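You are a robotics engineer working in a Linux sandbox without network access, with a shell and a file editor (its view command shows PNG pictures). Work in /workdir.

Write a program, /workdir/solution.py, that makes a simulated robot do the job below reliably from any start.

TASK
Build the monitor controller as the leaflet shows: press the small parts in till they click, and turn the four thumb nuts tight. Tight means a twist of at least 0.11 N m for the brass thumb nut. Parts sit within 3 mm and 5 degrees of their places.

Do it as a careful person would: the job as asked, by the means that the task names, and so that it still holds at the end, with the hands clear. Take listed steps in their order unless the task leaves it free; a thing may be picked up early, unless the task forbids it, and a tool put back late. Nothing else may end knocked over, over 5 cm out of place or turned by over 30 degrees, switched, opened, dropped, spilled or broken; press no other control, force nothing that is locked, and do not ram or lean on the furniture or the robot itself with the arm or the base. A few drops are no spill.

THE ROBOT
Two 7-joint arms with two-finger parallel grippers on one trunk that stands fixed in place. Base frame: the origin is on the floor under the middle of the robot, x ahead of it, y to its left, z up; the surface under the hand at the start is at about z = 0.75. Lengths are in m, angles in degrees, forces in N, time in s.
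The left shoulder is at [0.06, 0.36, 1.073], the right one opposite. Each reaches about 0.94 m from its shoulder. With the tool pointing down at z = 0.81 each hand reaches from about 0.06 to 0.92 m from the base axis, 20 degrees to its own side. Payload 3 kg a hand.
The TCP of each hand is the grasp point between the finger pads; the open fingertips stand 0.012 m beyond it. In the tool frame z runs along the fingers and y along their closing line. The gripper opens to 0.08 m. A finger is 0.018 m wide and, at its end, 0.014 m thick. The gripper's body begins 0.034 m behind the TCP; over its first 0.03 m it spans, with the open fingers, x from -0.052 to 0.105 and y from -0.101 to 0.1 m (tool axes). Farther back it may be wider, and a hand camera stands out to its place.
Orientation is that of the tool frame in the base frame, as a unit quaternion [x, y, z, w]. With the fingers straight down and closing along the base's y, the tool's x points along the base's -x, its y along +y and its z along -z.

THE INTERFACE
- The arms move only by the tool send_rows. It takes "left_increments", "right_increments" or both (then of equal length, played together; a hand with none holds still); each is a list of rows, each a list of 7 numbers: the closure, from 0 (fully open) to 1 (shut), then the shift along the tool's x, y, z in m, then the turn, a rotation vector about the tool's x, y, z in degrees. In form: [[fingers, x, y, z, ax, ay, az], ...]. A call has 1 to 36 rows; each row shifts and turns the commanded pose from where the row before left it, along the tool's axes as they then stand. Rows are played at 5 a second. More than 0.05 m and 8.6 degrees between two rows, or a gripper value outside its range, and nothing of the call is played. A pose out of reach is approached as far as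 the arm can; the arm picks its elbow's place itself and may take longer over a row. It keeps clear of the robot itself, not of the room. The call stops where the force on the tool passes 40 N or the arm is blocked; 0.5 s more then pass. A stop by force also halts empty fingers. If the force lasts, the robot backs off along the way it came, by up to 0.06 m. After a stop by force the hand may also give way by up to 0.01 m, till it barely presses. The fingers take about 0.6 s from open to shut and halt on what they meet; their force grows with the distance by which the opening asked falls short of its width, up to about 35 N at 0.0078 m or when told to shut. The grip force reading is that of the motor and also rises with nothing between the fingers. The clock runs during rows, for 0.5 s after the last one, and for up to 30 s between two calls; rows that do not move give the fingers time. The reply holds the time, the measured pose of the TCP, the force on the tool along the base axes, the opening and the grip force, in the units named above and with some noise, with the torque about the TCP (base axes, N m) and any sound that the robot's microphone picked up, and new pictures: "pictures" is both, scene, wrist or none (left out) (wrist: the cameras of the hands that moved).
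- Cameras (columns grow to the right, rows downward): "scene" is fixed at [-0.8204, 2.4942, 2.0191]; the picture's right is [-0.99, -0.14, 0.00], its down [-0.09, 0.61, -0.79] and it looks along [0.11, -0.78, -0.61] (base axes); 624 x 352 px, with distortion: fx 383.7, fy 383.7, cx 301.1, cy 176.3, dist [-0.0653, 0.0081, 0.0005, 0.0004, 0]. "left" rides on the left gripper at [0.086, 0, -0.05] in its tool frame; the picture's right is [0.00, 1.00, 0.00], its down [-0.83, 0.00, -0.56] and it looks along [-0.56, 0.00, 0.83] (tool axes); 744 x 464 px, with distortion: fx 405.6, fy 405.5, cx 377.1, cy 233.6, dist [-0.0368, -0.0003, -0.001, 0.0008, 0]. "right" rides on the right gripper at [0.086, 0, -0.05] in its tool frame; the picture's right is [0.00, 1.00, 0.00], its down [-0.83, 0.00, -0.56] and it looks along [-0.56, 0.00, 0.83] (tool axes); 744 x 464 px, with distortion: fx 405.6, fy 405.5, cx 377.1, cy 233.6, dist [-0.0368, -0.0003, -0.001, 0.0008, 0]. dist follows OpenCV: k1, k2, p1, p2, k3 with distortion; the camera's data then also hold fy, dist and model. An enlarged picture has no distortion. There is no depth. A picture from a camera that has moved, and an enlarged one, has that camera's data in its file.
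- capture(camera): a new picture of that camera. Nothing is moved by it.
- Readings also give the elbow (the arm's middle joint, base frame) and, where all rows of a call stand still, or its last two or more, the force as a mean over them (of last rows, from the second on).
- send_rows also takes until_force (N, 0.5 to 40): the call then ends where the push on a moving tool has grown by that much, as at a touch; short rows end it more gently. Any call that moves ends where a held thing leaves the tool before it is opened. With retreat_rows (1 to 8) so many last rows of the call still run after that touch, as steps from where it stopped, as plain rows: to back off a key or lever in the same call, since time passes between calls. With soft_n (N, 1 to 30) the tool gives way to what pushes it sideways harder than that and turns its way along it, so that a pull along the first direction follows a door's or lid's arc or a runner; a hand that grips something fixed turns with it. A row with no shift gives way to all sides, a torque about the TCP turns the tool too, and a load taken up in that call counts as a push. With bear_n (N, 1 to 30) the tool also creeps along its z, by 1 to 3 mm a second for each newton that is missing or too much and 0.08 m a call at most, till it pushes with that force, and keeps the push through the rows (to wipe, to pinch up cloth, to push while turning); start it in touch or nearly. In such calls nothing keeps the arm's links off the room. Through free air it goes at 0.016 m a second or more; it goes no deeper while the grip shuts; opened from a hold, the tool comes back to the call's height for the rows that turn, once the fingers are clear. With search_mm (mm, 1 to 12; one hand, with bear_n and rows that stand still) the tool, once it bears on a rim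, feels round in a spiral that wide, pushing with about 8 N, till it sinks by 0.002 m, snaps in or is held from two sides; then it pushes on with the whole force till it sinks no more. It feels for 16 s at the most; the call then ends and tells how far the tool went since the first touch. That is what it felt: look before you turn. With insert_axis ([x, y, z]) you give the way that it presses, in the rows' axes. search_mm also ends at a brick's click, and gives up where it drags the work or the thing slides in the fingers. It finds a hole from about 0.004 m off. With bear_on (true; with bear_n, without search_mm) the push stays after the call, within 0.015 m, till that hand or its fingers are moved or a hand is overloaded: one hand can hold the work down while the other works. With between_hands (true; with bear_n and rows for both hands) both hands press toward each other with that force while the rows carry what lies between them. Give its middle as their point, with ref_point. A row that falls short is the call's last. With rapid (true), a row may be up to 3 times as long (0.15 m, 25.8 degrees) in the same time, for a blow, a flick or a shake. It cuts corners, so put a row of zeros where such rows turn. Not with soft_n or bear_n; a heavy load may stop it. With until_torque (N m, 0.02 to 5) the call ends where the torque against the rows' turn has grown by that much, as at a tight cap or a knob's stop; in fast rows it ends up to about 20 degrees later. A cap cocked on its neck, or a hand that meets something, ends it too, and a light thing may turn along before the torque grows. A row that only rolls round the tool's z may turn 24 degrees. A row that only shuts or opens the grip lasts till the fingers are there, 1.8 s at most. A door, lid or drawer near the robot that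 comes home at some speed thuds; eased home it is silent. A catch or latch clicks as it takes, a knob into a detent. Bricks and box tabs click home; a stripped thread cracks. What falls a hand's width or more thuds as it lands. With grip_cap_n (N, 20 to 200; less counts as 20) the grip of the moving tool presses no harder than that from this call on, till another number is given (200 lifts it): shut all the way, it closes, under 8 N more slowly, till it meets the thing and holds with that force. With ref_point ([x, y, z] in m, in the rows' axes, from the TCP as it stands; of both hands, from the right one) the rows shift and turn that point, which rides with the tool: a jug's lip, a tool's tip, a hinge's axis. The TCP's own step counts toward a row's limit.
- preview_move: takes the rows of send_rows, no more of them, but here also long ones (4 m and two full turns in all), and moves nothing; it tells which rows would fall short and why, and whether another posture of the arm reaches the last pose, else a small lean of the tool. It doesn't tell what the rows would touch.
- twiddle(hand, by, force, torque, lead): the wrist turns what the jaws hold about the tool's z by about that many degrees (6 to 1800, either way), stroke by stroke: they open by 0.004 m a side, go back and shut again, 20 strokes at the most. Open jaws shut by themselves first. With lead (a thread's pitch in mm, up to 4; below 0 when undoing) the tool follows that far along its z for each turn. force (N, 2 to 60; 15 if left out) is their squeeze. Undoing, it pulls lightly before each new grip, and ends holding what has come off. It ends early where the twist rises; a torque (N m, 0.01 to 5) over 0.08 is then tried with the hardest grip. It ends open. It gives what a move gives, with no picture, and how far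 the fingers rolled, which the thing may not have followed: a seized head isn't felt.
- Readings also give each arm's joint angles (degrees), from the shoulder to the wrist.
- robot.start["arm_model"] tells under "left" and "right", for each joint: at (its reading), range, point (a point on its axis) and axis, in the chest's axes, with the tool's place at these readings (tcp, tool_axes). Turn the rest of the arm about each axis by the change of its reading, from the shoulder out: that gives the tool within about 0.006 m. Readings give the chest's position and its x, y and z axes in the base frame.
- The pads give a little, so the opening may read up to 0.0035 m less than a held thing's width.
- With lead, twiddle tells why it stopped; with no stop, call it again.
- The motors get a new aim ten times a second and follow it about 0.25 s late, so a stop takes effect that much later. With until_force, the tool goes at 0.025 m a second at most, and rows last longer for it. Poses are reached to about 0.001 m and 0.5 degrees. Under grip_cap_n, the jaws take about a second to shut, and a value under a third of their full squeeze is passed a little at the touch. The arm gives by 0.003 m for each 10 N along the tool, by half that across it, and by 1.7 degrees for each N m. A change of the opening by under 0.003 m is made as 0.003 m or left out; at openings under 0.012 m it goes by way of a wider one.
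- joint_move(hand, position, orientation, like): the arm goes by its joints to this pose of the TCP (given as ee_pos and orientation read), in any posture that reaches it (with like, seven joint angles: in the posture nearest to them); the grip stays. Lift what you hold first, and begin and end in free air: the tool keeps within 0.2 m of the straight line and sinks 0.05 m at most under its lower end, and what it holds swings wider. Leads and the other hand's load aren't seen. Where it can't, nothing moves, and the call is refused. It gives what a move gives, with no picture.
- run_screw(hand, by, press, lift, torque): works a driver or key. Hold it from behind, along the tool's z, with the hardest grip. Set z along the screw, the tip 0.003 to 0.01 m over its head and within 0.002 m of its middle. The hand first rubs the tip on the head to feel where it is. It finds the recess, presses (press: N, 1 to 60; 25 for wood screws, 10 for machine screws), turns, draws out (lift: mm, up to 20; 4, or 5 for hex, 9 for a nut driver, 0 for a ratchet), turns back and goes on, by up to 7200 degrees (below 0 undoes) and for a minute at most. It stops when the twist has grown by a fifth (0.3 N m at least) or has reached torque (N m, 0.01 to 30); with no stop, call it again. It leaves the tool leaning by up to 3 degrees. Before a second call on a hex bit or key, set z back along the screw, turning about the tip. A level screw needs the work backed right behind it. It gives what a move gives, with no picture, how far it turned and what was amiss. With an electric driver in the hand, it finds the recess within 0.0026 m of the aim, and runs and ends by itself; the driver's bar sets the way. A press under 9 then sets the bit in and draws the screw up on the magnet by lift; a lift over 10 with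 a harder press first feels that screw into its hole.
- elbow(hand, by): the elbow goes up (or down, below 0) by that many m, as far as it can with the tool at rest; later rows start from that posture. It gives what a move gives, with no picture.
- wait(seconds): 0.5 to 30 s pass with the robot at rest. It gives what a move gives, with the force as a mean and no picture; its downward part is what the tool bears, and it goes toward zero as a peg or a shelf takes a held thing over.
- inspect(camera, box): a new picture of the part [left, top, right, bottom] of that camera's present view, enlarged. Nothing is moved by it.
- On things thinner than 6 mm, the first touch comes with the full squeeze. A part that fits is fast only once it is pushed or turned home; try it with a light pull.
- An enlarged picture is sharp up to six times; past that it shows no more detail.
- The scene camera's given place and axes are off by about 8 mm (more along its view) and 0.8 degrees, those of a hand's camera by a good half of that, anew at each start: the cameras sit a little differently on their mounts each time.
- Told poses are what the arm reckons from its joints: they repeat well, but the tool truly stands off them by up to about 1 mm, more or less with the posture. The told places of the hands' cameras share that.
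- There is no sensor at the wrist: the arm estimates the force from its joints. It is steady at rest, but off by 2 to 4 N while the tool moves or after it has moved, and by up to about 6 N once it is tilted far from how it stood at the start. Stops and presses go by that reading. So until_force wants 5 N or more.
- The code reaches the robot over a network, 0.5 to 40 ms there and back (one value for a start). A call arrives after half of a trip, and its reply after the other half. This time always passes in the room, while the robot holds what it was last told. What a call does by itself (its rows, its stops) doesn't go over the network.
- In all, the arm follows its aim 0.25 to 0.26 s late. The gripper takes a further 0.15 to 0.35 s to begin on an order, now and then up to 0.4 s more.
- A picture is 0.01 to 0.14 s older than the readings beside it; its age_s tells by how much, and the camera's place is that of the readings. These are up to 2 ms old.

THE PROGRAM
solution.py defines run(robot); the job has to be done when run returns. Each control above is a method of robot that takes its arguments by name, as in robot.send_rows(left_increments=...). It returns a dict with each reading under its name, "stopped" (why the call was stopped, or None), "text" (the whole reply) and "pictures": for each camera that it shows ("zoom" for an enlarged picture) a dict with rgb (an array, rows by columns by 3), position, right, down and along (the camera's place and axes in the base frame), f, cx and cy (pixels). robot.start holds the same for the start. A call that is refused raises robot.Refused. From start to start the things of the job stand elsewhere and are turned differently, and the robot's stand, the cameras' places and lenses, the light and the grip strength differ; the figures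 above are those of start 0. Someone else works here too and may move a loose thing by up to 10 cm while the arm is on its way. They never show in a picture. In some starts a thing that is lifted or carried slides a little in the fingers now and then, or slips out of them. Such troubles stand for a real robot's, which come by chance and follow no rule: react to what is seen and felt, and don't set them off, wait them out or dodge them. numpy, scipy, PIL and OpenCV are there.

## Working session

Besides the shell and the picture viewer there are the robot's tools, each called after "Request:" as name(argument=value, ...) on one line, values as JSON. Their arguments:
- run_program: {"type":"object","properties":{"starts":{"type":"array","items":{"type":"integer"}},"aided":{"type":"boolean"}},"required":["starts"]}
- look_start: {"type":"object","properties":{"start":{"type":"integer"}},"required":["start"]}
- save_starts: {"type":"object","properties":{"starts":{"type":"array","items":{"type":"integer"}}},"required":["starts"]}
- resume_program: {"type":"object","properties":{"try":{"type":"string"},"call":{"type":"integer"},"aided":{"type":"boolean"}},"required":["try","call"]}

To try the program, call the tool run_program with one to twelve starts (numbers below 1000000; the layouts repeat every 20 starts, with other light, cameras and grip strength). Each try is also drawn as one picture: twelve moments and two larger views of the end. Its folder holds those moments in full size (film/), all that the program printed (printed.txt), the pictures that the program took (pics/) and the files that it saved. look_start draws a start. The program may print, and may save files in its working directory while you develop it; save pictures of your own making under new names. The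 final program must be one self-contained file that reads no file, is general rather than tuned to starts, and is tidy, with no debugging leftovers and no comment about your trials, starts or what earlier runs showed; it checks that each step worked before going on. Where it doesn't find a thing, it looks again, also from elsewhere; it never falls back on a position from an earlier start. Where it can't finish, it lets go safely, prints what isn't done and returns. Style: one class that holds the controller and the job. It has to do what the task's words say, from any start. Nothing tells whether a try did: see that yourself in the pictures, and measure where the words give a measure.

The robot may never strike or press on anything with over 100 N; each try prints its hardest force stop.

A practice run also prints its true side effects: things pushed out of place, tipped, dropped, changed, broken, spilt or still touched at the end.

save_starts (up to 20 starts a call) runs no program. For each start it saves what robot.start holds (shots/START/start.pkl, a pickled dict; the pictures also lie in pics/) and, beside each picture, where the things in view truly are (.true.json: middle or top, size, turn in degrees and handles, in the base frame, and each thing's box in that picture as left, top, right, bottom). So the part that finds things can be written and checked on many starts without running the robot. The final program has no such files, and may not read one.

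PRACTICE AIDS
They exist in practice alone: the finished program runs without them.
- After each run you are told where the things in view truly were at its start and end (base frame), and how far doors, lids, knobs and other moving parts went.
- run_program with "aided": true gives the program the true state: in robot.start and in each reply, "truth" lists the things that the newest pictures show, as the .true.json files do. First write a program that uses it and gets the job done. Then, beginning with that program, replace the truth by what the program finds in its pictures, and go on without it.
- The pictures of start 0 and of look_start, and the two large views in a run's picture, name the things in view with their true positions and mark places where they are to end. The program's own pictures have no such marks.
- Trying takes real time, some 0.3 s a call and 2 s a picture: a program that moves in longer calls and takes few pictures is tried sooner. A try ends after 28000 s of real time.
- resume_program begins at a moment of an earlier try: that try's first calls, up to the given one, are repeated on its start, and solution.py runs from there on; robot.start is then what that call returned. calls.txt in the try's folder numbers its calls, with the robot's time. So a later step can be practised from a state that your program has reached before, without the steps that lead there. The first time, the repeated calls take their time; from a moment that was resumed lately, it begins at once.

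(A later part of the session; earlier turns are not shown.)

```bash
cd /workdir; cat src/40_builder.py | head -420
```

```text
class Builder:
    """Drives the two arms, keeps track of where everything is, and builds the controller."""

    def __init__(self, robot):
        self.robot = robot
        self.hands = [Record(side=side, sign=sign, load=None, closure=0.0, lens=robot.start["pictures"][side])
                      for side, sign in (("left", 1), ("right", -1))]
        self.read(robot.start)
        for hand, other in zip(self.hands, self.hands[::-1]):
            eye = shift(*1000 * np.array(hand.lens["position"]))
            axes = np.transpose([hand.lens[axis] for axis in ("right", "down", "along")])
            eye[:3, :3] = Rotation.from_matrix(axes).as_matrix()
            hand.other, hand.aim, hand.mount = other, hand.tool, inverse(hand.tool) @ eye
        self.base = Record(name="base", form=FORMS["base"], pose=None, seat=np.eye(4))
        self.built, self.loose, self.fixtures = [self.base], [], []
        self.mat = self.leaflet = None
        self.last_goal = self.hands[0], self.hands[0].aim
        self.phantoms, self.setbacks = [], []
        self.surveys, self.failures, self.clicked = 0, 0, False

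    # Motion

    def read(self, reply):
        for hand in self.hands:
            hand.tool = shift(*1000 * np.array(reply[hand.side + "_ee_pos"]))
            hand.tool[:3, :3] = Rotation.from_quat(reply[hand.side + "_orientation"]).as_matrix()
            hand.width = 1000 * reply[hand.side + "_width"]
            hand.elbow = 1000 * np.array(reply[hand.side + "_elbow"])
            hand.joints = reply[hand.side + "_joint angles"]
            hand.force = norm(reply[hand.side + "_contact_force"])
            if hand.load:
                hand.load.pose = hand.tool @ hand.hold
        if any(sound in str(reply.get("heard")) for sound in ("snap", "click")):
            self.clicked = True
        return reply

    def send(self, hand, poses, **options):
        """Plays poses as rows and keeps track of the commanded pose. Tells whether a touch ended them."""
        steps = [inverse(before) @ after for before, after in zip([hand.aim, *poses], poses)]
        rows = [[hand.closure, *(step[:3, 3] / 1000).tolist(), *rotation_vector(step).tolist()] for step in steps]
        stopped = self.read(self.robot.send_rows(**{hand.side + "_increments": rows}, **options))["stopped"]
        if not stopped:
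            hand.aim = poses[-1]
        elif "on the row's line" in stopped:
            start, along = hand.aim[:3, 3], unit(poses[-1][:3, 3] - hand.aim[:3, 3])
            hand.aim = placed(poses[-1], start + along * ((hand.tool[:3, 3] - start) @ along))
        else:
            hand.aim = hand.tool
        if stopped and not ("until_force" in options and "force" in stopped):
            raise RuntimeError(stopped)
        return bool(stopped)

    def move(self, hand, goal, stride=32, high=False, exact=True):
        """Moves through free air; if high, then above all parts and with the elbow kept in."""
        for _ in range(3):
            poses = [self.lifted(hand, pose) if high else pose for pose in path(hand, goal, stride)]
            for chunk in np.array_split(poses, len(poses) // (6 if high else 30) + 1):
                self.send(hand, [*chunk, chunk[-1]])
                error = inverse(hand.tool) @ hand.aim
                if high and splayed(hand.sign, hand.tool, hand.elbow):
                    self.read(self.robot.elbow(hand=hand.side, by=0.3))
                if norm(error[:3, 3]) > 2 or norm(rotation_vector(error)) > 1.2:
                    hand.aim, stride = hand.tool, min(stride, 16)
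                    break
            else:
                return
        if exact:
            raise RuntimeError(f"the {hand.side} hand doesn't get to where it should")

    def feel(self, hand, goal, force=8, stride=4):
        """Moves the measured pose to a goal, or till it touches. Tells whether it did touch."""
        goal = goal @ inverse(hand.tool) @ hand.aim
        poses = path(hand, goal, max(stride, norm(goal[:3, 3] - hand.aim[:3, 3]) / 30))
        return self.send(hand, poses + poses[-1:], until_force=force)

    def push(self, hand, force, travel, sway=0):
        """Pushes down from a touch, swaying at first, till it clicks, has gone so far or bears so hard.

        The arm gives outward under load, so it aims a little inward.
        """
        start, lowest = hand.aim, hand.tool[2, 3] - travel
        way = 0.2 * unit((shoulder(hand.sign) - hand.tool[:3, 3]) * [1, 1, 0]) - UP
        for depths in np.arange(2, 56).reshape(-1, 6) / 2:
            radii = sway * np.clip(2 - abs(depths - 6) / 2.5, 0, 1)
            poses = [shift(*depth * way) @ start @ shift(radius * np.cos(2 * depth), 0.6 * radius * np.sin(2 * depth))
                     for depth, radius in zip(depths, radii)]
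            stopped = self.send(hand, poses + poses[-1:], until_force=max(force - hand.force, 5))
            if stopped or self.clicked or hand.tool[2, 3] < lowest or hand.force > force - 3:
                break
        self.send(hand, [placed(start, hand.tool[:3, 3] + 1.2 * UP * self.clicked)] * 2)

    def lifted(self, hand, pose):
        """A pose moved, where need be, up above the studs and away from the leaflet."""
        points = apply(pose, hand_form(round(hand.width)).corners)
        if hand.load:
            points = np.vstack([points, apply(pose @ hand.hold, hand.load.form.corners)])
        rise = max(MAT + 75 - points[:, 2].min(), 0)
        if self.leaflet is None:
            return shift(z=rise) @ pose
        facing = self.leaflet[:3, 0]
        depth = ((points + rise * UP - self.leaflet[:3, 3]) @ facing).max() + 15
        return shift(-max(depth, 0) / facing[0], 0, rise) @ pose

    def travel(self, hand, goal, opening=None, alone=True):
        """Goes up, across and down; the other hand gets out of the way first."""
        if alone:
            self.park(hand.other)
        if norm((self.lifted(hand, hand.aim) - hand.aim)[:3, 3]) > 2:
            self.move(hand, self.lifted(hand, hand.aim), 20)
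        self.last_goal = hand, goal
        self.move(hand, goal, high=True, exact=False)
        if abs(hand.joints[0]) > 90:
            self.unwind(hand)
        if abs(hand.aim - self.lifted(hand, goal)).max() > 0.01:
            self.move(hand, goal, high=True)
        if opening and abs(hand.width - opening) > 1:
            self.open(hand, opening)
        if norm((hand.aim - goal)[:3, 3]) > 0.1:
            self.move(hand, goal, 12)

    def unwind(self, hand):
        """Undoes a half turn of the shoulder, at the one place where the hand hardly moves for it."""
        home = parking(hand.sign)
        self.move(hand, home, high=True, exact=False)
        self.read(self.robot.joint_move(
            hand=hand.side, position=(home[:3, 3] / 1000).tolist(),
            orientation=Rotation.from_matrix(home[:3, :3]).as_quat().tolist(), like=[0, 0, 0, 125, 0, 55, 0]))
        hand.aim = hand.tool

    def park(self, hand):
        if norm((hand.aim - parking(hand.sign))[:3, 3]) > 10:
            self.travel(hand, parking(hand.sign), alone=False)

    def open(self, hand, opening, **options):
        hand.closure = float(np.clip(1 - opening / 80, 0, 1))
        self.send(hand, [hand.aim] * 2, **options)

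    def shut(self, hand, name, grasp):
        self.open(hand, 0, grip_cap_n=HOLDS[name].squeeze)
        if not -3.6 < hand.width - grasp.width < 1.5:
            raise RuntimeError(f"the fingers shut to {hand.width:.1f} mm on the {name}")

    def release(self, hand, opening):
        self.loose.append(hand.load)
        hand.load = None
        self.open(hand, opening)

    # Looking

    def picture(self, hand, point=None, radius=0):
        """A view through a hand's camera, enlarged round a point if one is given."""
        size = np.array(hand.lens["rgb"].shape[1::-1])
        middle = half = size / 2
        if point is not None:
            x, y, z = apply(inverse(hand.tool @ hand.mount), point) * [hand.lens["f"], hand.lens["f"], 1]
            half = half * np.clip(hand.lens["f"] * radius / z / half[1], 0.17, 1)
            middle = np.clip([x / z + hand.lens["cx"], y / z + hand.lens["cy"]], half, size - half)
        box = np.r_[middle - half, middle + half].round().astype(int).tolist()
        picture = self.robot.inspect(camera=hand.side, box=box)["pictures"]["zoom"]
        if self.mat is None:
            colours = picture["rgb"][::4, ::4].reshape(-1, 3).astype(float)
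            bluish = np.vstack([colours[colours[:, 2] > 1.5 * colours[:, 0] + 5], MAT_COLOUR])
            hand.gain = MAT_COLOUR / np.maximum(np.median(bluish, axis=0), 10)
        view = make_view(picture, hand.tool, hand.mount, hand.gain, finger_form(round(hand.width)))
        view.carried = [(hand.load.form, hand.load.pose)] if hand.load else []
        return view

    def close_up(self, hand, thing):
        return self.picture(hand, apply(thing.pose, thing.form.middle), norm(thing.form.size) / 2 + 10)

    def obstacles(self, but=None):
        return self.fixtures + [(thing.form, thing.pose) for thing in self.built + self.loose if thing is not but]

    def screen(self, views, thing):
        """Notes in each view what hides some of a thing."""
        points = apply(thing.pose, thing.form.frame[::3])
        for view in views:
            others = self.obstacles(thing) + [other for other in view.carried if other[0] is not thing.form]
            view.screens = [other for other in others if hides(*other, view.eye[:3, 3], points).any()]
        return views

    def ground(self, point):
        return MAT if (abs(apply(inverse(self.mat), point)[:2]) < MAT_FORM.size[:2] / 2).all() else TABLE

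    def overlook(self, hand, x, y, z):
        """A wide view from a camera position, or from as near to it as the arm reaches."""
        tool = turn(y=12) @ DOWN
        tool = placed(tool, [x, y, z] - (tool @ hand.mount)[:3, 3])
        while posture(hand.sign, tool)[0] > 680:
            tool = shift(*10 * unit(shoulder(hand.sign) - tool[:3, 3]) * [1, 1, 0]) @ tool
        self.travel(hand, tool, opening=80)
        return self.picture(hand)

    def orient(self):
        """Finds the mat, then learns from it where the cameras sit."""
        views = []
        for x, y in ((335, 200), (480, 330), (400, 60)):
            views += [self.overlook(hand, x, hand.sign * y, MAT + 410) for hand in self.hands]
            self.mat = find_mat(views)
            if self.mat is not None:
                break
        else:
            raise RuntimeError("the mat isn't to be seen")
        self.leaflet = self.mat @ LEAFLET_ON_MAT
        views = self.survey()
        for hand, own in zip(self.hands, (views[:4], views[4:])):
            hand.mount, self.mat = calibrate(own, hand.mount, self.mat)
            for view in own:
                view.eye = view.tool @ hand.mount
        self.mat = shift(*self.mat[:2, 3], MAT) @ turn(z=heading(self.mat[:3, 0]))
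        self.leaflet = fit(views, LEAFLET_FORM, self.mat @ LEAFLET_ON_MAT, [5, 15, 0.3, 0.1, 0.5, 2], reach=16)
        self.fixtures = [(MAT_FORM, shift(z=-1.5) @ self.mat), (LEAFLET_FORM, self.leaflet),
                         *[(form, self.mat) for form in MAT_FITTINGS]]
        self.take_stock(views)

    def survey(self):
        """Four wide views by each hand, from other places each time."""
        stray = np.random.default_rng(self.surveys).uniform(-1, 1, 3) * [40, 50, 20] * (self.surveys > 0)
        self.surveys += 1
        spots = {1: [(-210, 330, 330), (-60, 330, 300), (-60, 110, 300), (-210, 110, 330)],
                 -1: [(-210, -230, 330), (-60, -230, 300), (-60, -20, 300), (-210, -20, 330)]}
        middle = self.mat[:3, 3] + stray
        return [self.overlook(hand, *(middle + spot)) for hand in self.hands for spot in spots[hand.sign]]

    def take_stock(self, views):
        """Finds the work and all loose parts in the views of a survey."""
        host = self.landmark()
        wanted = [stage.name for stage in STAGES[len(self.built) - 1:]]
        margin = 40 * min(self.failures // 2, 3)
        seen = sightings(views, {host.name, *wanted}, self.mat[:3, 3] + [BENCH_EDGE - 8, -420 - margin, -1],
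                         self.mat[:3, 3] + [192 + margin, 450 + margin, 37 + 20 * (len(self.built) > 1)])
        known = self.loose + [host] * (host.pose is not None)
        pose = best_of([(0, None, None), *self.candidates(views, host.name, seen, known, 1)])[2]
        if pose is None:
            raise RuntimeError(f"the {host.name} isn't to be seen")
        if host is self.base and host.pose is not None and pose[:3, 0] @ host.pose[:3, 0] < 0:
            pose = pose @ turn(z=180)
        self.place_work(pose @ inverse(host.seat))
        self.loose = []
        known += [Record(name=stage.name, pose=self.base.pose @ stage.seat)
                  for stage in STAGES[len(self.built) - 1:] if stage.name == self.stage().name in ROUND]
        for names in (set(wanted) & set(LARGE), set(wanted) - set(LARGE)):
            found = [one for name in sorted(names)
                     for one in self.candidates(views, name, seen, known, wanted.count(name))]
            for score, name, pose in sorted(found, key=lambda one: -one[0]):
                missing = wanted.count(name) > sum(thing.name == name for thing in self.loose)
                if missing and self.vacant(name, pose):
                    self.loose.append(Record(name=name, form=FORMS[name], pose=pose, score=score))

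    def vacant(self, name, pose):
        """Whether a part could lie somewhere, for all else that is known."""
        points, stage = apply(pose, FORMS[name].skin.point), self.stage()
        rivals = self.loose + [thing for thing in self.built if thing.name == name]
        if any(norm(apply(thing.pose, thing.form.middle) - points.mean(0)) < 8 for thing in rivals):
            return False
        if name == stage.name and self.at_seat(pose, stage):
            return True
        others = [(BASE_FOOT, self.base.pose), *[other for other in self.obstacles() if other[0] is not MAT_FORM]]
        inside = np.any([distance(*other, points) < -1 for other in others], axis=0)
        inside |= points[:, 2] < self.ground(points.mean(0)) - 8
        return inside.mean() < 0.1 and apply(inverse(self.mat), points.mean(0))[0] > BENCH_EDGE

    def candidates(self, views, name, seen, known, count):
        """Ratings and poses for a kind of part, till so many are beyond doubt.

        It is sought where it was known to be, and then where its paint was seen.
        """
        form, found, sure = FORMS[name], [], []
        is_host = name == self.landmark().name
        guesses = [thing.pose for thing in known if thing.name == name]
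        points = [apply(pose, form.middle) for pose in guesses]
        on_bench = seen[name][apply(inverse(self.mat), seen[name][:, :3])[:, 0] > BENCH_EDGE + 3, :3]
        points += list(on_bench[:{"spacer": 40, "nut": 12}.get(name, 6) + 3 * self.failures])
        for point, guess in zip_longest(points, guesses):
            near = best_views(views, point)
            if len(sure) >= count or not near or any(norm(point - other) < 12 for other in sure):
                continue
            score, pose = (0, None) if guess is None else polish(near, name, guess, [1, 1, 1, 2, 2, 2], restarts=0)
            if score > 0.3:
                score += 0.06
            elif name not in LARGE:
                score, pose = search(near, name, point, 4, self.ground(point))
            else:
                heights = [self.host(name).seat[2, 3]] if is_host else [4] if guess is None else [4, 25, 48]
                score, pose = best_of([search(near, name, np.r_[point[:2], MAT + height + 7], 45, MAT + height)
                                       for height in heights])
            middle = apply(pose, form.middle)
            score *= 0.8 ** (max(distance(MAT_FORM, self.mat, [middle])[0] - 70, 0) / 100)
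            if name == "cover" and middle[2] < MAT + 22:
                paints = sweep(near, apply(pose, form.skin.point)[None, :, :2], middle[2])[0]
                score *= min(2 * paints[..., PAINTS.index("mat")].mean(), 1)
            if score < 0.3 or name == "base" and self.ground(middle) != MAT or not (is_host or self.vacant(name, pose)):
                continue
            score *= 0.8 ** sum(name == other and norm(middle - there) < 25 for other, there in self.phantoms)
            found.append((score, name, pose))
            if score > 0.56 and all(norm(middle - other) > 10 for other in sure):
                sure.append(middle)
        return found

    def host(self, name):
        """The built part of this name, or else the base."""
        return next((thing for thing in self.built if thing.name == name), self.base)

    def landmark(self):
        """The part by which the work is found from afar: the board for as long as it lies open."""
        return self.base if self.stage().name == "nut" else self.host("board")

    def stage(self):
        return STAGES[len(self.built) - 1]

    def at_seat(self, pose, stage):
        """Whether a part is about upright and at least partly in its seat."""
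        twins = inverse(self.base.pose @ stage.seat) @ pose @ np.array(TWINS[stage.name])
        highest = stage.depth - 0.6 if stage.depth < 8 else 2.5
        return any(norm(twin[:2, 3]) < 3 and -3 < twin[2, 3] < highest and twin.trace() > 3.8 for twin in twins)

    def on_work(self, thing):
        return (abs(apply(inverse(self.base.pose) @ thing.pose, thing.form.middle)) < BASE_FOOT.size / 2)[:2].all()

    def place_work(self, base_pose):
        """Notes where the work is; its base stands level on the mat."""
        for thing in self.built:
            thing.pose = shift(*base_pose[:2, 3], MAT) @ turn(z=heading(base_pose[:3, 0])) @ thing.seat

    def plan_views(self, thing):
        """The hands and tool poses for two clear views of a thing from different sides."""
        middle, points = apply(thing.pose, thing.form.middle), apply(thing.pose, thing.form.skin.point[::8])
        blockers, options = [other for other in self.obstacles(thing) if other[0] is not FORMS["cover"]], []
        nearest = 240 if thing.name in LARGE else 190
        for hand, yaw, lean, farther in product(self.hands, range(-180, 180, 30), (-28, -15, 0, 12), (0, 80)):
            tool = turn(z=yaw) @ turn(y=lean) @ DOWN
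            eye = tool @ hand.mount
            tool = self.lifted(hand, placed(tool, middle - eye[:3, 2] * (nearest + farther) - eye[:3, 3]))
            eye = tool @ hand.mount
            ray = middle - eye[:3, 3]
            cost = strain(hand.sign, tool) + self.setback(hand, tool) + between(ray, eye[:3, 2]) / 10
            if cost < 9:
                hidden = np.any([hides(*other, eye[:3, 3], points) for other in blockers], axis=0).mean()
                cost += 4 * hidden + abs(yaw) / 120 + farther / 80 + (lean < -20)
                options.append(Record(cost=cost, hand=hand, tool=tool, ray=ray))
        options.sort(key=lambda option: option.cost)
        pairs = [(a, b) for a, b in combinations(options[:40], 2) if between(a.ray, b.ray) > 27]
        if not pairs:
            raise RuntimeError(f"the {thing.name} is out of reach")
        return min(pairs, key=lambda pair: pair[0].cost + pair[1].cost + 2 * (pair[0].hand is not pair[1].hand))

    def views_of(self, thing):
        views = []
        for option in self.plan_views(thing):
            self.travel(option.hand, option.tool, opening=80)
            views.append(self.close_up(option.hand, thing))
        return self.screen(views, thing)

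    def study(self, thing):
        """Measures the pose of a loose part from close by. Tells which hand looked.

        The clear cover is easily mixed up with its shadow, so it is also tried level, on the mat and on the bars.
        """
        name, views = thing.name, self.views_of(thing)
        middle = apply(thing.pose, thing.form.middle)
        ground, top = self.ground(middle), apply(thing.pose, thing.form.corners)[:, 2].max()
        found = [polish(views, name, thing.pose, [3, 3, 2, 5, 5, 8], restarts=0)]
        if name not in LARGE:
            found.append(search(views, name, np.r_[middle[:2], top - 2], 4, ground))
        for height in (0, 8) if name == "cover" else ():
            level = shift(*middle[:2], ground + height) @ turn(z=heading(thing.pose[:3, 0]))
            score, pose = polish(views, name, level, [3, 3, 0.5, 0.5, 0.5, 4], restarts=4)
            found.append((score + 0.03, pose))
        score, pose = polish(views, name, best_of(found)[1], [0.8, 0.8, 0.8, *[90 / norm(thing.form.size)] * 3])
        if score < (0.3 if name == "cover" else 0.36):
            raise RuntimeError(f"the {name} isn't where it was seen")
        if name in ROUND:
            pose = pose @ turn(z=heading(pose[2, :2]) - 90)
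        lowest = min(apply(pose, thing.form.frame), key=lambda point: point[2])
        afloat = lowest[2] - ground
        thing.pose = shift(z=-afloat) @ pose if afloat < 1.8 and self.ground(lowest) == ground else pose
        return self.last_goal[0]

    def sight_work(self, views, name, reach=4):
        """Brings the pose of the work up to date by its base or its board."""
        host = self.host(name)
        spread = [reach, reach, 0.05, 0.03, 0.03, reach]
        good = 0.28 if self.stage().name in ("cover", "nut") else 0.45
        score, pose = polish(self.screen(views, host), host.name, host.pose, spread, restarts=0)
        if score < good:
            score, pose = polish(views, host.name, host.pose, np.multiply(spread, [3, 3, 1, 1, 1, 2]))
        if score < good * 2 / 3:
            raise RuntimeError(f"the {host.name} has moved")
        self.place_work(pose @ inverse(host.seat))

    def sight_load(self, hand, sink=0.5):
        """Measures how a part sits in the fingers, where it may have sunk by so much. Gives the view."""
        load = hand.load
        if hand.width < hand.held_width - 2.5:
            raise RuntimeError(f"the {load.name} has slipped from the fingers")
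        views = self.screen([self.close_up(hand, load)], load)
        spread = [1, 0.3, sink, 0.5, 0.7, 0.5] if load.name in LARGE else [0.7, 0.3, sink, 0.7, 2, 0.7]
        score, pose = polish(views, load.name, load.pose, spread, hand.tool, restarts=4)
        if score < max(0.35, hand.fit - 0.1) or norm((pose - load.pose)[:3] @ [*load.form.middle, 1]) > 1.3:
            slid = polish(views, load.name, load.pose, [0.2, 0.3, 6 * sink, 0.5, 1, 0.5], hand.tool, restarts=8)
            askew = polish(views, load.name, load.pose, [3, 0.5, 6 * sink, 1, 8, 1], hand.tool, restarts=24)
            score, pose = best_of([(score, pose), (slid[0] + 0.02, slid[1]), (askew[0] - 0.08, askew[1])])
        load.pose, hand.hold, hand.fit = pose, inverse(hand.tool) @ pose, score
        if score < 0.18:
            raise RuntimeError(f"the {load.name} doesn't sit well in the fingers")
        return views[0]

    # Planning

    def setback(self, hand, tool):
        """A cost for poses near those at which something went wrong."""
        return sum(1.5 for failed, there in self.setbacks if failed is hand and norm((tool - there)[:3, 3]) < 60
                   and norm((tool - there)[:3, :3].ravel()) < 0.5)

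    def room(self, tool, grasp, obstacles):
        """The least room that the hand has on its way into a grasp."""
        least = 8
        for opening, back in ((grasp.opening, 0), (round(grasp.width), 0), (grasp.opening, 12), (grasp.opening, 28)):
            form, pose = hand_form(opening), tool @ shift(z=-back)
            least = min(least, apply(pose, form.corners)[:, 2].min() - TABLE + 1.5)
```

```bash
cd /workdir; sed -n 420,810p src/40_builder.py
```

```text
            least = min(least, apply(pose, form.corners)[:, 2].min() - TABLE + 1.5)
            for other in obstacles:
                if least > 0.3 and norm(apply(other[1], other[0].middle) - tool[:3, 3]) < norm(other[0].size) / 2 + 150:
                    least = min(least, gap(form, pose, *other))
        return least

    def easiest(self, options, obstacles, onward=None):
        """The best of some (hand, grasp, tool poses) by strain, room and the cost of going on from it."""
        ranked = [(cost + grasp.cost, hand, grasp, tool) for hand, grasp, tools in options
                  for cost, tool in zip(strain(hand.sign, tools), tools) if cost < np.inf]
        best, onward_costs = Record(cost=np.inf), {}
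        for cost, hand, grasp, tool in sorted(ranked, key=lambda one: one[0]):
            key = hand.side, id(grasp)
            if cost + onward_costs.get(key, 0) < best.cost:
                cost += crowding(self.room(tool, grasp, obstacles)) + self.setback(hand, tool)
                if onward and cost < best.cost and key not in onward_costs:
                    onward_costs[key] = onward(hand, grasp).cost
                if cost + onward_costs.get(key, 0) < best.cost:
                    best = Record(cost=cost + onward_costs.get(key, 0), hand=hand, grasp=grasp, tool=tool)
        return best

    def plan_put(self, hand, grasp, stage):
        twins = np.array(TWINS["base" if stage.name == "board" else stage.name])
        twins = twins[-twins[:, 2, :3] @ grasp.pose[:3, 2] > 0.8]
        return self.easiest([(hand, grasp, self.base.pose @ shift(z=2) @ stage.seat @ twins @ grasp.pose)],
                            self.obstacles(hand.load))

    def plan_handover(self, giver, given, stage):
        """The pose of a part at which the other hand takes it from above, and that hand's grasp."""
        taker, spot, best = giver.other, self.free_spots()[0] + 130 * UP, Record(cost=np.inf)
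        meetings = np.array([shift(*spot) @ turn(y=inward) @ turn(x=-taker.sign * lean) @ turn(z=spin)
                             for inward, lean, spin in product((0, 15, 30), (30, 45, 60, 75, 90), range(0, 360, 15))])
        for grasp in top_grasps(stage.name):
            onward = self.plan_put(taker, grasp, stage).cost
            for twin in TWINS[stage.name] if onward < best.cost else []:
                costs = strain(giver.sign, meetings @ given.pose) + strain(taker.sign, meetings @ twin @ grasp.pose)
                if onward + costs.min() < best.cost:
                    room = gap(hand_form(round(given.width)), given.pose, hand_form(grasp.opening), twin @ grasp.pose)
                    cost = onward + costs.min() + crowding(room + 0.5)
                    if cost < best.cost:
                        best = Record(cost=cost, meeting=meetings[costs.argmin()], twin=twin, grasp=grasp)
        return best

    def plan_pick(self, thing, grasps, onward=None):
        poses = thing.pose @ np.array(TWINS[thing.name])
        return self.easiest([(hand, grasp, poses @ grasp.approach) for hand in self.hands for grasp in grasps],
                            self.obstacles(thing), onward)

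    def plan_fetch(self, thing, stage):
        """A pick from which a part gets to its seat: straight, or else by way of the other hand."""
        plan = self.plan_pick(thing, top_grasps(thing.name), partial(self.plan_put, stage=stage))
        plan.straight = True
        if plan.cost == np.inf:
            plan = self.plan_pick(thing, low_grasps(thing.name), partial(self.plan_handover, stage=stage))
            plan.straight = False
        return plan

    def free_spots(self):
        """Points on the mat with room round them, the handiest first; all well back from the edge of the bench."""
        spots = apply(self.mat, [(x, y, 0) for x in range(-60, 61, 15) for y in range(-270, 271, 15)])
        taken = np.vstack([apply(pose, form.frame[::4]) for form, pose in self.obstacles() if form is not MAT_FORM])
        room = KDTree(taken[:, :2]).query(spots[:, :2])[0]
        room[distance(self.base.form, self.base.pose, spots + 7.5 * UP) < 5] = 0
        return spots[np.argsort(norm(spots[:, :2] - [520, 0]) / 100 - np.minimum(room, 60) / 12)]

    def plan_set_down(self, hand, stage):
        """A tool pose that lays the held part level on a free spot, best one from which it can be fetched."""
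        load, grasp = hand.load, Record(**{**vars(hand.grasp), "pose": inverse(hand.hold)})
        (poses, tools, costs), plans = layings(load.name, grasp), []
        for spot in self.free_spots()[:90:3]:
            there = shift(*spot + 0.5 * UP)
            for k in np.argsort(costs + strain(hand.sign, there @ tools))[:14]:
                laid = Record(name=load.name, form=load.form, pose=there @ poses[k])
                plan = self.easiest([(hand, grasp, there @ tools[[k]])], self.obstacles())
                plan.cost += costs[k] - grasp.cost
                if plan.cost < np.inf and all(gap(laid.form, laid.pose, *other) > 4 for other in self.obstacles()[1:]):
                    plan.cost += min(self.plan_fetch(laid, stage).cost, 30)
                    plans.append(plan)
            if plans and min(plan.cost for plan in plans) < 9 + len(plans) / 2:
                break
        if plans:
            return min(plans, key=lambda plan: plan.cost).tool
        tool = shift(*(self.free_spots()[0] - apply(load.pose, load.form.middle))) @ hand.tool
        corners = np.vstack([apply(hand.hold, load.form.corners), hand_form(round(hand.width)).corners])
        return shift(z=MAT + 0.5 - apply(tool, corners)[:, 2].min()) @ tool

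    # Handling

    def take(self, thing, plan):
        """Shuts a hand on a thing, after a last look at it."""
        hand, grasp, way = plan.hand, plan.grasp, inverse(thing.pose) @ plan.tool
        self.travel(hand, plan.tool @ shift(z=-28), grasp.opening)
        views = self.screen([self.close_up(hand, thing)], thing)
        score, thing.pose = polish(views, thing.name, thing.pose, [1, 1, 0.3, 0.5, 0.5, 1], restarts=0)
        if score < 0.22:
            raise RuntimeError(f"the {thing.name} has moved")
        goal = thing.pose @ way
        self.feel(hand, goal @ shift(z=-9), stride=6)
        self.feel(hand, goal, stride=3)
        miss = apply(inverse(goal), hand.tool[:3, 3])
        if norm(miss) > 2.5:
            raise RuntimeError(f"the fingers meet something on their way to the {thing.name}")
        self.shut(hand, thing.name, grasp)
        self.phantoms = [(name, there) for name, there in self.phantoms if norm(there - hand.tool[:3, 3]) > 45]
        return shift(-miss[0], 0, -miss[2]) @ inverse(grasp.pose)

    def carry(self, hand, thing, hold, grasp):
        hand.load, hand.hold, hand.grasp, hand.held_width, hand.fit = thing, hold, grasp, hand.width, 0
        self.loose = [other for other in self.loose if other is not thing]

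    def pick(self, thing, plan):
        hand = plan.hand
        self.carry(hand, thing, self.take(thing, plan), plan.grasp)
        self.move(hand, shift(z=25) @ hand.aim, 8)
        self.sight_load(hand)
        return hand

    def set_down(self, hand, stage):
        goal = self.plan_set_down(hand, stage)
        self.travel(hand, shift(z=22) @ goal)
        self.feel(hand, shift(z=-2) @ goal, force=6, stride=3)
        self.release(hand, hand.grasp.opening + 2)
        self.move(hand, hand.aim @ shift(z=-28), 10)

    def hand_over(self, giver, stage):
        taker, load = giver.other, giver.load
        plan = self.plan_handover(giver, Record(pose=inverse(giver.hold), width=giver.width), stage)
        if plan.cost == np.inf:
            raise RuntimeError(f"the other hand can't get at the {load.name}")
        self.travel(giver, plan.meeting @ inverse(giver.hold))
        self.sight_load(giver)
        way = plan.twin @ plan.grasp.pose
        self.travel(taker, load.pose @ way @ shift(z=-110), plan.grasp.opening, alone=False)
        views = []
        for offset in (shift(50, 0, -70), shift(z=-18)):
            self.move(taker, load.pose @ way @ offset, 16)
            views.append(self.close_up(taker, load))
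            views[-1].screens = [(hand_form(round(giver.width)), giver.tool)]
        near, far = (polish(views, load.name, load.pose, [spread] * 6, restarts=8) for spread in (1.5, 4))
        score, pose = far if far[0] > near[0] + 0.05 else near
        if score < 0.2:
            raise RuntimeError(f"the {load.name} isn't seen in the other hand")
        goal = pose @ way
        self.feel(taker, goal @ shift(z=-8))
        self.feel(taker, goal, stride=2.5)
        miss = apply(inverse(goal), taker.tool[:3, 3])
        if norm(miss) > 2:
            raise RuntimeError(f"the fingers meet something on their way to the {load.name}")
        self.shut(taker, load.name, plan.grasp)
        self.carry(taker, load, shift(-miss[0], 0, -miss[2]) @ inverse(plan.grasp.pose), plan.grasp)
        giver.load = None
        self.withdraw(giver)
        return taker

    def withdraw(self, hand):
        """Opens an empty hand and backs it away, also from the other hand."""
        self.open(hand, max(hand.width + 10, 14))
        self.move(hand, hand.aim @ shift(8, 0, -15), 6, exact=False)
        self.move(hand, hand.aim @ shift(25, 0, -80), 25, exact=False)

    def fetch(self, thing, stage):
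        """Gets a part into a hand that can put it in. It is moved to a better place first if need be."""
        for _ in range(5):
            plan = self.plan_fetch(thing, stage)
            if plan.cost < np.inf:
                hand = self.pick(thing, plan)
                return hand if plan.straight else self.hand_over(hand, stage)
            plan = self.plan_pick(thing, any_grasps(thing.name))
            if plan.cost == np.inf:
                plan = self.plan_pick(thing, rough_grasps(thing))
            if plan.cost == np.inf:
                break
            self.set_down(self.pick(thing, plan), stage)
            self.study(thing)
        raise RuntimeError(f"there is no way to grasp the {thing.name}")

    def height(self, thing, stage):
        """How far a part is above its seat."""
        return (apply(thing.pose, thing.form.middle) - apply(self.base.pose @ stage.seat, thing.form.middle))[2]

    def insert(self, hand, stage):
        """Lowers the held part into its seat by sight and touch, and lets it go.

        If it lands on the rim instead, that touch gives the depth which a single picture lacks.
        A nut isn't lifted again, for its thread may have caught.
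        """
        load, host = hand.load, "board" if stage.clicks else "base"
        plan = self.plan_put(hand, Record(**{**vars(hand.grasp), "pose": inverse(hand.hold)}), stage)
        if plan.cost == np.inf:
            raise RuntimeError(f"the {load.name} can't be put in as it is held")
        seat = shift(z=-2) @ inverse(self.base.pose) @ plan.tool @ hand.hold
        if stage.name == "board":
            self.base.pose, seat = self.base.pose @ seat @ inverse(stage.seat), stage.seat

        def above(height, x=0, y=0):
            return self.base.pose @ shift(z=height) @ seat @ inverse(hand.hold) @ shift(x, y)

        aside = 95 if load.name == "cover" else 65
        sides = [self.lifted(hand, above(stage.depth + 35, 0, y)) for y in (-aside, aside)]
        self.travel(hand, min(sides, key=lambda pose: strain(hand.sign, pose)))
        self.sight_load(hand)
        views = [self.picture(hand)]
        self.sight_work(views, host)
        self.travel(hand, above(stage.depth + 10))
        self.sight_work([*views, self.sight_load(hand), self.picture(hand)], host, reach=1)
        self.clicked = False
        for x, y in TRIES:
            self.feel(hand, above(stage.depth + 3, x, y))
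            self.feel(hand, above(-2, x, y), force=7, stride=2.5)
            touched = height = self.height(load, stage)
            if stage.name == "nut":
                if touched > stage.depth - 0.8:
                    self.push(hand, 12, 1.5, sway=2.5)
                return self.release(hand, hand.grasp.opening)
            if stage.name == "spacer" and abs(touched - load.form.size[2]) < 2:
                raise RuntimeError("there is a spacer on this stud already")
            for force, sway in ((32, 0), (35, 3.5), (38, 5)):
                if stage.clicks and not self.clicked:
                    self.push(hand, force, 3.5, sway)
                elif not stage.clicks and 2 < height < stage.depth - 2.5:
                    self.push(hand, 12, height, sway)
                height = self.height(load, stage)
                if height < 2 or stage.clicks and height < touched - 2.5:
                    break
            if self.clicked or height < max(touched - 1.5, stage.depth - 2.5):
                return self.release(hand, hand.grasp.opening)
            hand.hold = inverse(hand.tool) @ shift(z=stage.depth - height) @ load.pose
            self.move(hand, shift(z=8) @ hand.aim, 4)
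            self.sight_work([self.sight_load(hand, sink=0.05), self.picture(hand)], host, reach=1)
        raise RuntimeError(f"the {load.name} doesn't go in")

    def press(self, thing, stage):
        """Presses a part home with shut fingertips, till it clicks."""
        tips = Record(width=0, opening=0, cost=0)
        top = self.base.pose @ stage.seat @ shift(z=2 * thing.form.middle[2] + 1.5 + TIP)
        plan = self.easiest([(hand, tips, top @ np.array(ANY_WAY[::6]) @ DOWN) for hand in self.hands],
                            self.obstacles(thing))
        if plan.cost == np.inf:
            raise RuntimeError(f"no hand can press the {thing.name}")
        hand = plan.hand
        self.travel(hand, plan.tool @ shift(z=-14), opening=0.1)
        for force, sway in ((33, 0), (38, 3)):
            if not self.clicked:
                self.feel(hand, plan.tool @ shift(z=4), force=6, stride=2.5)
                self.push(hand, force, 12, sway)
                self.move(hand, plan.tool @ shift(z=-14), 8)
        return hand

    def tighten(self, hand, nut, stage):
        """Runs a nut down its stud till the twist is well over what is asked for.

        The hand starts square to the work, with room for half a turn of the wrist. It drifts as it
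        twiddles and takes the work along, so it returns to its place between the turns.
        """
        height, grasp = self.height(nut, stage), top_grasps("nut")[0]
        start = placed(self.base.pose, nut.pose[:3, 3]) @ grasp.pose
        start = start @ turn(z=roll(hand.sign, start)[0] - 80)
        self.open(hand, grasp.opening + 2)
        for turns in range(0, 18, 2):
            self.move(hand, shift(z=-min(turns * PITCH, height)) @ start, 3)
            reply = self.read(self.robot.twiddle(hand=hand.side, by=720, force=35, torque=TWIST, lead=PITCH))
            hand.aim, hand.closure = hand.tool, 1 - hand.width / 80
            if "nothing" in str(reply["stopped"]):
                raise RuntimeError("the nut has come off its stud")
            stalled = re.search(r"about ([\d.]+) N m", str(reply["stopped"]))
            if "torque asked for" in str(reply["stopped"]) or stalled and float(stalled[1]) > 0.75 * TWIST:
                self.place_work(shift(*(hand.tool - start)[:2, 3]) @ self.base.pose)
                return
        raise RuntimeError("the nut doesn't get tight")

    def confirm(self, hand, thing, stage):
        """Checks that a part has clicked or is seen in its seat; from then on it belongs to the work."""
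        if not (stage.clicks and self.clicked):
            self.travel(hand, self.lifted(hand, hand.aim), opening=50)
            self.sight_work([self.picture(hand)], "board" if stage.clicks else "base")
            thing.pose = self.base.pose @ stage.seat
            views = self.screen([self.close_up(hand, thing)], thing)
            score, pose = polish(views, thing.name, thing.pose, [0.3, 0.3, 3, 1, 1, 1], restarts=6)
            if score < 0.3 or mismatch(thing.name, pose[None], thing.pose) > (0.6 if stage.clicks else 2.5):
                raise RuntimeError(f"the {thing.name} isn't home")
        self.loose = [other for other in self.loose if other is not thing]
        thing.seat, thing.pose = stage.seat, self.base.pose @ stage.seat
        self.built.append(thing)
        self.clicked = False

    # The job

    def clear_base(self):
        """Slides the base a little if it rests on a pin, or if a stud is out of reach or too near the leaflet."""
        self.sight_work(self.views_of(self.base), "base")
        fittings = apply(self.mat, np.vstack([form.frame for form in MAT_FITTINGS]))

        def trouble(slide):
            pose = shift(*slide) @ self.base.pose
            tools = pose @ np.array([shift(*stud, 65) for stud in STUDS]) @ DOWN
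            reach = np.min([posture(hand.sign, tools)[0] for hand in self.hands], axis=0).max()
            depth = ((tools[:, :3, 3] + 34 * UP - self.leaflet[:3, 3]) @ self.leaflet[:3, 0]).max() + 95
            propped = distance(BASE_FOOT, pose, fittings).min() < (5 if norm(slide) else 0.5)
            return max(reach - 680, depth + 15, 0) + 15 * propped + norm(slide) / 20

        slides = product(range(0, 360, 15), (0, 15, 25, 36))
        slide = min((apply(turn(z=angle), [length, 0, 0]) for angle, length in slides), key=trouble)
        if norm(slide):
            plan = self.plan_pick(self.base, top_grasps("base"))
            if plan.cost == np.inf:
                return
            self.take(self.base, plan)
            self.feel(plan.hand, shift(*slide) @ plan.hand.tool, force=20)
            self.place_work(shift(*slide) @ self.base.pose)
            self.open(plan.hand, plan.grasp.opening + 4)
            self.move(plan.hand, shift(z=35) @ plan.hand.aim, 12)
            self.take_stock(self.survey())

    def install(self, stage):
        """Brings a part into its seat, unless it is there already, and makes it fast."""
        if stage.name == "board":
            self.clear_base()
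        things = [thing for thing in self.loose if thing.name == stage.name]
        if not things:
            raise RuntimeError(f"no {stage.name} is to be seen")
        thing = max(things, key=lambda one: one.score + self.at_seat(one.pose, stage) + 0.15 * self.on_work(one))
        self.phantoms.append((thing.name, apply(thing.pose, thing.form.middle)))
        hand = self.study(thing)
        self.clicked &= self.at_seat(thing.pose, stage) and self.height(thing, stage) < 1.8
        if not self.at_seat(thing.pose, stage):
            hand = self.fetch(thing, stage)
            self.insert(hand, stage)
        elif stage.name == "nut":
            plan = self.plan_pick(thing, top_grasps("nut"))
            if plan.cost == np.inf:
                raise RuntimeError("no hand can turn the nut")
            self.take(thing, plan)
            hand = plan.hand
        if stage.name == "nut":
            self.tighten(hand, thing, stage)
        self.move(hand, shift(z=30) @ hand.aim, 8)
        if stage.clicks and not self.clicked:
            hand = self.press(thing, stage)
        self.confirm(hand, thing, stage)

    def free_hands(self, stage):
        """Gets the hands clear; what they hold is laid on the mat."""
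        for hand in self.hands:
            if hand.load and hand.width < hand.held_width - 2.5:
                self.release(hand, hand.grasp.opening)
            if not hand.load:
                if hand.tool[2, 3] < MAT + 200:
                    self.withdraw(hand)
                self.park(hand)
        for hand in self.hands:
            if hand.load:
                self.set_down(hand, stage)
                self.park(hand)

    def recover(self, stage):
        """Starts afresh after a mishap."""
        self.setbacks.append(self.last_goal)
        self.free_hands(stage)
        if self.fixtures:
            self.take_stock(self.survey())

    def build(self):
        mishaps = RuntimeError, ValueError, self.robot.Refused
        while len(self.built) <= len(STAGES) and self.failures < 10:
            stage = self.stage()
            try:
                if self.failures:
                    self.recover(stage)
                if not self.fixtures:
                    self.orient()
                self.install(stage)
                self.failures = 0
            except mishaps as mishap:
                print(f"Trouble with the {stage.name}: {mishap}")
                self.failures += 1
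        for _ in range(3):
            try:
                self.free_hands(stage)
                break
            except mishaps as mishap:
                print(f"Trouble in getting the hands clear: {mishap}")
        undone = [stage.name for stage in STAGES[len(self.built) - 1:]]
        print("Not built in: " + ", ".join(undone) if undone else "The controller is built.")


def run(robot):
    Builder(robot).build()
```

```bash
cd /workdir; cat src/00_head.py; cat src/30_hand.py
```

```text
"""Builds the monitor controller with two arms and their hand cameras.

Lengths are in mm, angles in degrees, forces in N. A pose is a 4 x 4 matrix, in the robot's
base frame unless its name says otherwise.
"""
import re
from functools import cache, partial
from itertools import combinations, permutations, product, zip_longest
from types import SimpleNamespace as Record

import cv2
import numpy as np
from scipy.spatial import KDTree
from scipy.spatial.transform import Rotation


def shift(x=0.0, y=0.0, z=0.0):
    pose = np.eye(4)
    pose[:3, 3] = x, y, z
    return pose


def turn(x=0.0, y=0.0, z=0.0):
    """The pose of a rotation vector."""
    pose = np.eye(4)
    pose[:3, :3] = cv2.Rodrigues(np.radians([x, y, z], dtype=float))[0]
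    return pose


def inverse(pose):
    back = np.eye(4)
    back[:3, :3] = pose[:3, :3].T
    back[:3, 3] = -pose[:3, :3].T @ pose[:3, 3]
    return back


def apply(pose, points):
    return np.asarray(points, float) @ pose[:3, :3].T + pose[:3, 3]


def placed(pose, point):
    """The same orientation at another point."""
    return shift(*(np.asarray(point) - pose[:3, 3])) @ pose


def rotation_vector(pose):
    return Rotation.from_matrix(pose[:3, :3]).as_rotvec(degrees=True)


def norm(vectors):
    return np.linalg.norm(vectors, axis=-1)


def unit(vectors):
    return vectors / (norm(vectors)[..., None] + 1e-12)


def heading(vector):
    return np.degrees(np.arctan2(vector[1], vector[0]))


def wrap(angle, period=360):
    return (angle + period / 2) % period - period / 2


def between(a, b):
    """The angle between two directions."""
    return np.degrees(np.arccos(np.clip(unit(np.asarray(a, float)) @ unit(np.asarray(b, float)), -1, 1)))


def swing(a, b):
    """The shortest turn that takes direction a to direction b."""
    return turn(*(unit(np.cross(a, b)) * between(a, b)))


UP = np.array([0.0, 0.0, 1.0])
DOWN = turn(y=180)
TABLE = 750.0
MAT = TABLE + 7.0
TIP = 11.7


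# The hand: its shape, its reach and the ways in which it can hold each part.

def finger_solids(opening):
    solids = []
    for sign in (1, -1):
        tip, neck, root = ((0, sign * (opening / 2 + y)) for y in (7, 11.3, 26))
        solids += [block("black", (18, 14), (-6, TIP), tip), block("white", (22, 10), (-34, -6), root, (21, 8.5), neck)]
    return solids


@cache
def finger_form(opening):
    return shape(8, *finger_solids(opening))


@cache
def hand_form(opening):
    return shape(5, *finger_solids(opening), block("white", (44, 204), (-100, -34)),
                 block("black", (26, 36), (-88, -46), (-39, 0)), rod("white", 116, (-240, -100), sides=8),
                 block("black", (90, 28), (-88, -52), (67, 0), (75, 28), (59.5, 0)))


def finger_edges(sign):
    """The two edges of a fully open finger that its camera sees best."""
    x, y = np.array([1, 0, 0]), np.array([0, sign, 0])
    pad = block("black", (2, 2), (0, 2), (0, sign * 45))
    pad.edges = [(8.75 * x + 49.45 * y - 5 * UP, 8.75 * x + 49.15 * y + 7 * UP, x, unit(y - x), False),
                 (7.4 * x + 42.55 * y + 11 * UP, 7.4 * x + 47.55 * y + 11 * UP, x, UP, False)]
    return pad


FINGER_EDGES = shape(0.5, finger_edges(1), finger_edges(-1), sheer=5)
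PAD_POINTS = np.array(list(product([*range(-8, -2), *range(3, 9)], [0], [*range(-5, 2), *range(6, 12)])))


def shoulder(sign):
    return np.array([60, 360 * sign, 1073])


def roll(sign, tools):
    """About how far the last joint is from the middle of its range, and that middle as a heading."""
    out = tools[..., :3, 3] - shoulder(sign)
    middle = np.degrees(np.arctan2(out[..., 1], out[..., 0])) - 45 * sign
    yaw = np.degrees(np.arctan2(-tools[..., 1, 0] - tools[..., 0, 1], tools[..., 1, 1] - tools[..., 0, 0]))
    return wrap(yaw - middle), middle


def posture(sign, tools):
    """With the elbow up: the wrist's distance from the shoulder, and its bend along and across the arm."""
    out, along = tools[..., :3, 3] - shoulder(sign), tools[..., :3, 2]
    wrist = out - 207 * along - 88 * unit(out - along * (out * along).sum(-1, keepdims=True))
    reach, level = norm(wrist), unit(wrist * [1, 1, 0])
    forearm = np.arcsin(wrist[..., 2] / reach) - np.arccos(np.minimum((reach + 47600 / reach) / 785.6, 1))
    bend = 78 + np.degrees(forearm - np.arctan2((along * level).sum(-1), -along[..., 2]))
    return reach, bend, np.degrees(np.arcsin((along * np.cross(UP, level)).sum(-1)))


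def strain(sign, tools):
    """How awkward poses are for an arm; infinite where it may not reach them.

    A straight wrist can't lean sideways: the elbow would swing out instead.
    """
    along, rolled = tools[..., :3, 2], roll(sign, tools)[0]
    reach, bend, across = posture(sign, tools)
    rolled = np.maximum(abs(rolled), abs(rolled + 65 * np.arctan2(across, np.maximum(bend, 0) + 10)))
    straight = np.minimum(abs(across), 36) - bend
    lean = np.degrees(np.arccos(np.clip(-along[..., 2], -1, 1)))
    apart = norm(tools[..., :2, 3] - 150 * along[..., :2] - parking(-sign)[:2, 3])
    cost = ((lean / 40) ** 2 + (rolled / 150) ** 2 + (rolled / 140) ** 8 + np.maximum(straight + 5, 0) ** 2 / 150
            + np.maximum(reach - 620, 0) ** 2 / 4000 + np.maximum(reach - 700, 0) / 8 + np.maximum(330 - apart, 0) / 60)
    feasible = (230 < reach) & (reach < 714) & (rolled < 158) & (straight < 15) & (bend < 140) & (lean < 95)
    return np.where(feasible & (apart > 250), cost, np.inf)


def splayed(sign, tool, elbow):
    """Whether an elbow has drifted outward and can be raised again without straightening the wrist."""
    _, bend, across = posture(sign, tool)
    outward = unit(np.cross(UP, tool[:3, 3] - 207 * tool[:3, 2] - shoulder(sign))) * sign
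    return (elbow - shoulder(sign)) @ outward > 35 and (abs(across) < 4 or bend > 20)


def crowding(room):
    """The cost of passing something with so little room."""
    return 0.35 * max(3 - room, 0) ** 2 if room > 0.3 else np.inf


def parking(sign):
    return shift(560, 400 * sign, 1000) @ DOWN


def path(hand, goal, stride):
    """Poses along a straight line, turning the way that keeps the last joint within its range."""
    (first, first_middle), (last, last_middle) = roll(hand.sign, hand.aim), roll(hand.sign, goal)
    wrist = hand.sign * (hand.joints[6] + 45)
    first, last = first_middle + wrist + wrap(first - wrist), last_middle + last
    if abs(wrap(last - first)) < 5:
        last = first + wrap(last - first)
    ends = [np.r_[pose[:3, 3], rotation_vector(swing(-UP, pose[:3, 2]))[:2], yaw]
            for pose, yaw in ((hand.aim, first), (goal, last))]
    change = ends[1] - ends[0]
    count = int(max(norm(change[:3]) / stride, norm(change[3:]) / 7)) + 1
    return [shift(*at[:3]) @ turn(*at[3:5]) @ turn(z=at[5]) @ DOWN for at in np.linspace(*ends, count + 1)[1:]]


def hold(spots, yaws=(0,), leans=(0,), rolls=(0,), low=None, squeeze=200):
    """From above: spots (x, z) for the fingertips, closing directions, and leans along and across
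    the pads. For handing the part over: the height up to which the fingers may cover it."""
    return Record(spots=list(spots), yaws=yaws, leans=leans, rolls=rolls, low=low, squeeze=squeeze)


HOLDS = {
    "base": hold([(-63, 30), (63, 30)], squeeze=20),
    "board": hold([*product((0, -8, 8, -18, 18, -30, 30), (-4.5, -3.5, -2.6)), (-26, 6.2)], (0, 180), squeeze=20),
    "heat sink": hold([(0, 7.5), (0, 11.5)], (0, 90), leans=(0, -12, 12), low=6),
    "red module": hold([(0, 14.5)], (0, 180), low=13),
    "blue module": hold([(0, 14.5)], (0, 180), low=13),
    "fuse": hold(product((-3, 3), [13]), leans=(-8, 8), low=10.3),
    "jumper": hold([(0, 18)], low=14.5),
    "spacer": hold([(0, 16), (0, 20)], leans=(0, -15, 15, -30, 30), low=14, squeeze=25),
    "cover": hold(product((0, -8, 8, -18, 18, -30, 30, -42, 42), (-2.5, -0.2)), rolls=range(-16, 17, 4), squeeze=20),
    "nut": hold([(0, 5.6)], low=4.2, squeeze=20),
}


def make_grasp(name, pose, askew=0, cost=0):
    """A tool pose in the frame of a part, centred on what lies between the fingers.

    The hand comes askew by an angle, and the part lines up with it as the fingers shut.
    """
    form = HEAT_SINK_HULL if name == "heat sink" else FORMS[name]
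    points = apply(inverse(pose), np.vstack([form.frame, form.skin.point]))
    held = points[(abs(points[:, 0]) < 9) & (points[:, 2] < TIP), 1]
    low, high = (held.min(), held.max()) if len(held) else (0, 0)
    touch = min((distance(form, inverse(pose), PAD_POINTS + [0, y, 0]) < 0).sum() for y in (low + 1, high - 1))
    pose = pose @ shift(y=(low + high) / 2)
    return Record(pose=pose, approach=pose @ shift(z=TIP - 4) @ turn(x=askew) @ shift(z=4 - TIP), width=high - low,
                  opening=round(max(high - low + 6 + abs(askew) / 6, 13)), touch=touch,
                  cost=cost + 40 / (touch + 4) + abs(askew) / 12)


@cache
def top_grasps(name):
    way, half_width = HOLDS[name], FORMS[name].size[1] / 2
    return [make_grasp(name, shift(x, np.sign(rolled) * half_width, z) @ turn(z=yaw) @ turn(x=rolled) @ DOWN
                       @ turn(y=lean) @ shift(z=-TIP), cost=abs(lean) / 8 + abs(rolled) / 2 + abs(x) / 30)
            for (x, z), yaw, lean, rolled in product(way.spots, way.yaws, way.leans, way.rolls)]


@cache
def low_grasps(name):
    """Grasps from the side that leave the top of a part free."""
    low = HOLDS[name].low
    yaws = [] if low is None else [0] if name in ROUND else range(0, 360, 90)
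    grasps = [make_grasp(name, shift(z=low - 9) @ turn(z=yaw) @ DOWN @ turn(y=-90) @ shift(z=depth - TIP))
              for yaw, depth in product(yaws, (3.5, 2, 0.5))]
    return [grasp for grasp in grasps if grasp.touch > 3]


@cache
def level_poses(name):
    return grounded(FORMS[name], (attitudes(name, True)[:, None] @ np.array(TWINS[name])).reshape(-1, 4, 4), 0)


def layings(name, grasp):
    """Level poses of a part, the tool poses that lay it down so, and their costs.

    The part may tip or drop the last bit where the hand would touch first. Upside down, it can't be fetched.
    """
    tips = (0, -11, 11)
    poses = np.repeat(level_poses(name), len(tips), axis=0)
    tipped = level_poses(name)[:, None] @ [grasp.pose @ turn(y=tip) @ inverse(grasp.pose) for tip in tips]
    tools = grounded(FORMS[name], tipped.reshape(-1, 4, 4), 0) @ grasp.pose
    drops = np.maximum(grounded(hand_form(grasp.opening), tools, 0)[:, 2, 3] - tools[:, 2, 3], 0)
    tools[:, 2, 3] += drops
    costs = np.where(drops < 3.5, drops, np.inf) + np.resize(np.abs(tips), len(poses)) / 6
    return poses, tools, costs + 16 * (poses[:, 2, 2] < -0.9)


@cache
def any_grasps(name):
    """All grasps that are good enough to lay a part down better."""
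    if HOLDS[name].low is None:
        return top_grasps(name)
    ways = (DOWN, turn(x=90) @ DOWN, turn(z=90) @ DOWN)[:2 if name in ROUND else 3]
    poses = [shift(*FORMS[name].middle) @ way @ turn(y=lean) @ turn(z=flip) @ shift(offset, 0, depth - TIP)
             for way, lean, flip, offset, depth in product(
                 ways, range(0, 360, 15), (0, 180), (0, -5.5, 5.5, -10, 10, -13, 13), (3.5, 2, 0.5, -1.5, -4))]
    grasps = []
    for pose in poses:
        grasp = make_grasp(name, pose)
        _, tools, costs = layings(name, grasp)
        cost = (costs + 5 * (1 + tools[:, 2, 2])).min()
        grasps += [make_grasp(name, pose, askew, cost) for askew in (0, -12, 12) if grasp.touch > 7 + abs(askew) / 2]
    return grasps


def rough_grasps(thing):
    """Grasps that take a cornered part from above, across whatever lies between the fingers."""
    middle = inverse(thing.pose) @ shift(*apply(thing.pose, thing.form.middle))
    grasps = [make_grasp(thing.name, middle @ turn(z=yaw) @ DOWN @ turn(y=lean) @ shift(offset, 0, depth - TIP))
              for yaw, lean, offset, depth in product(range(0, 360, 10), (0, -20, 20, -40, 40), (0, -6, 6), (4, 2, 0))]
    return [grasp for grasp in grasps if 2 < grasp.width < 68]
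```

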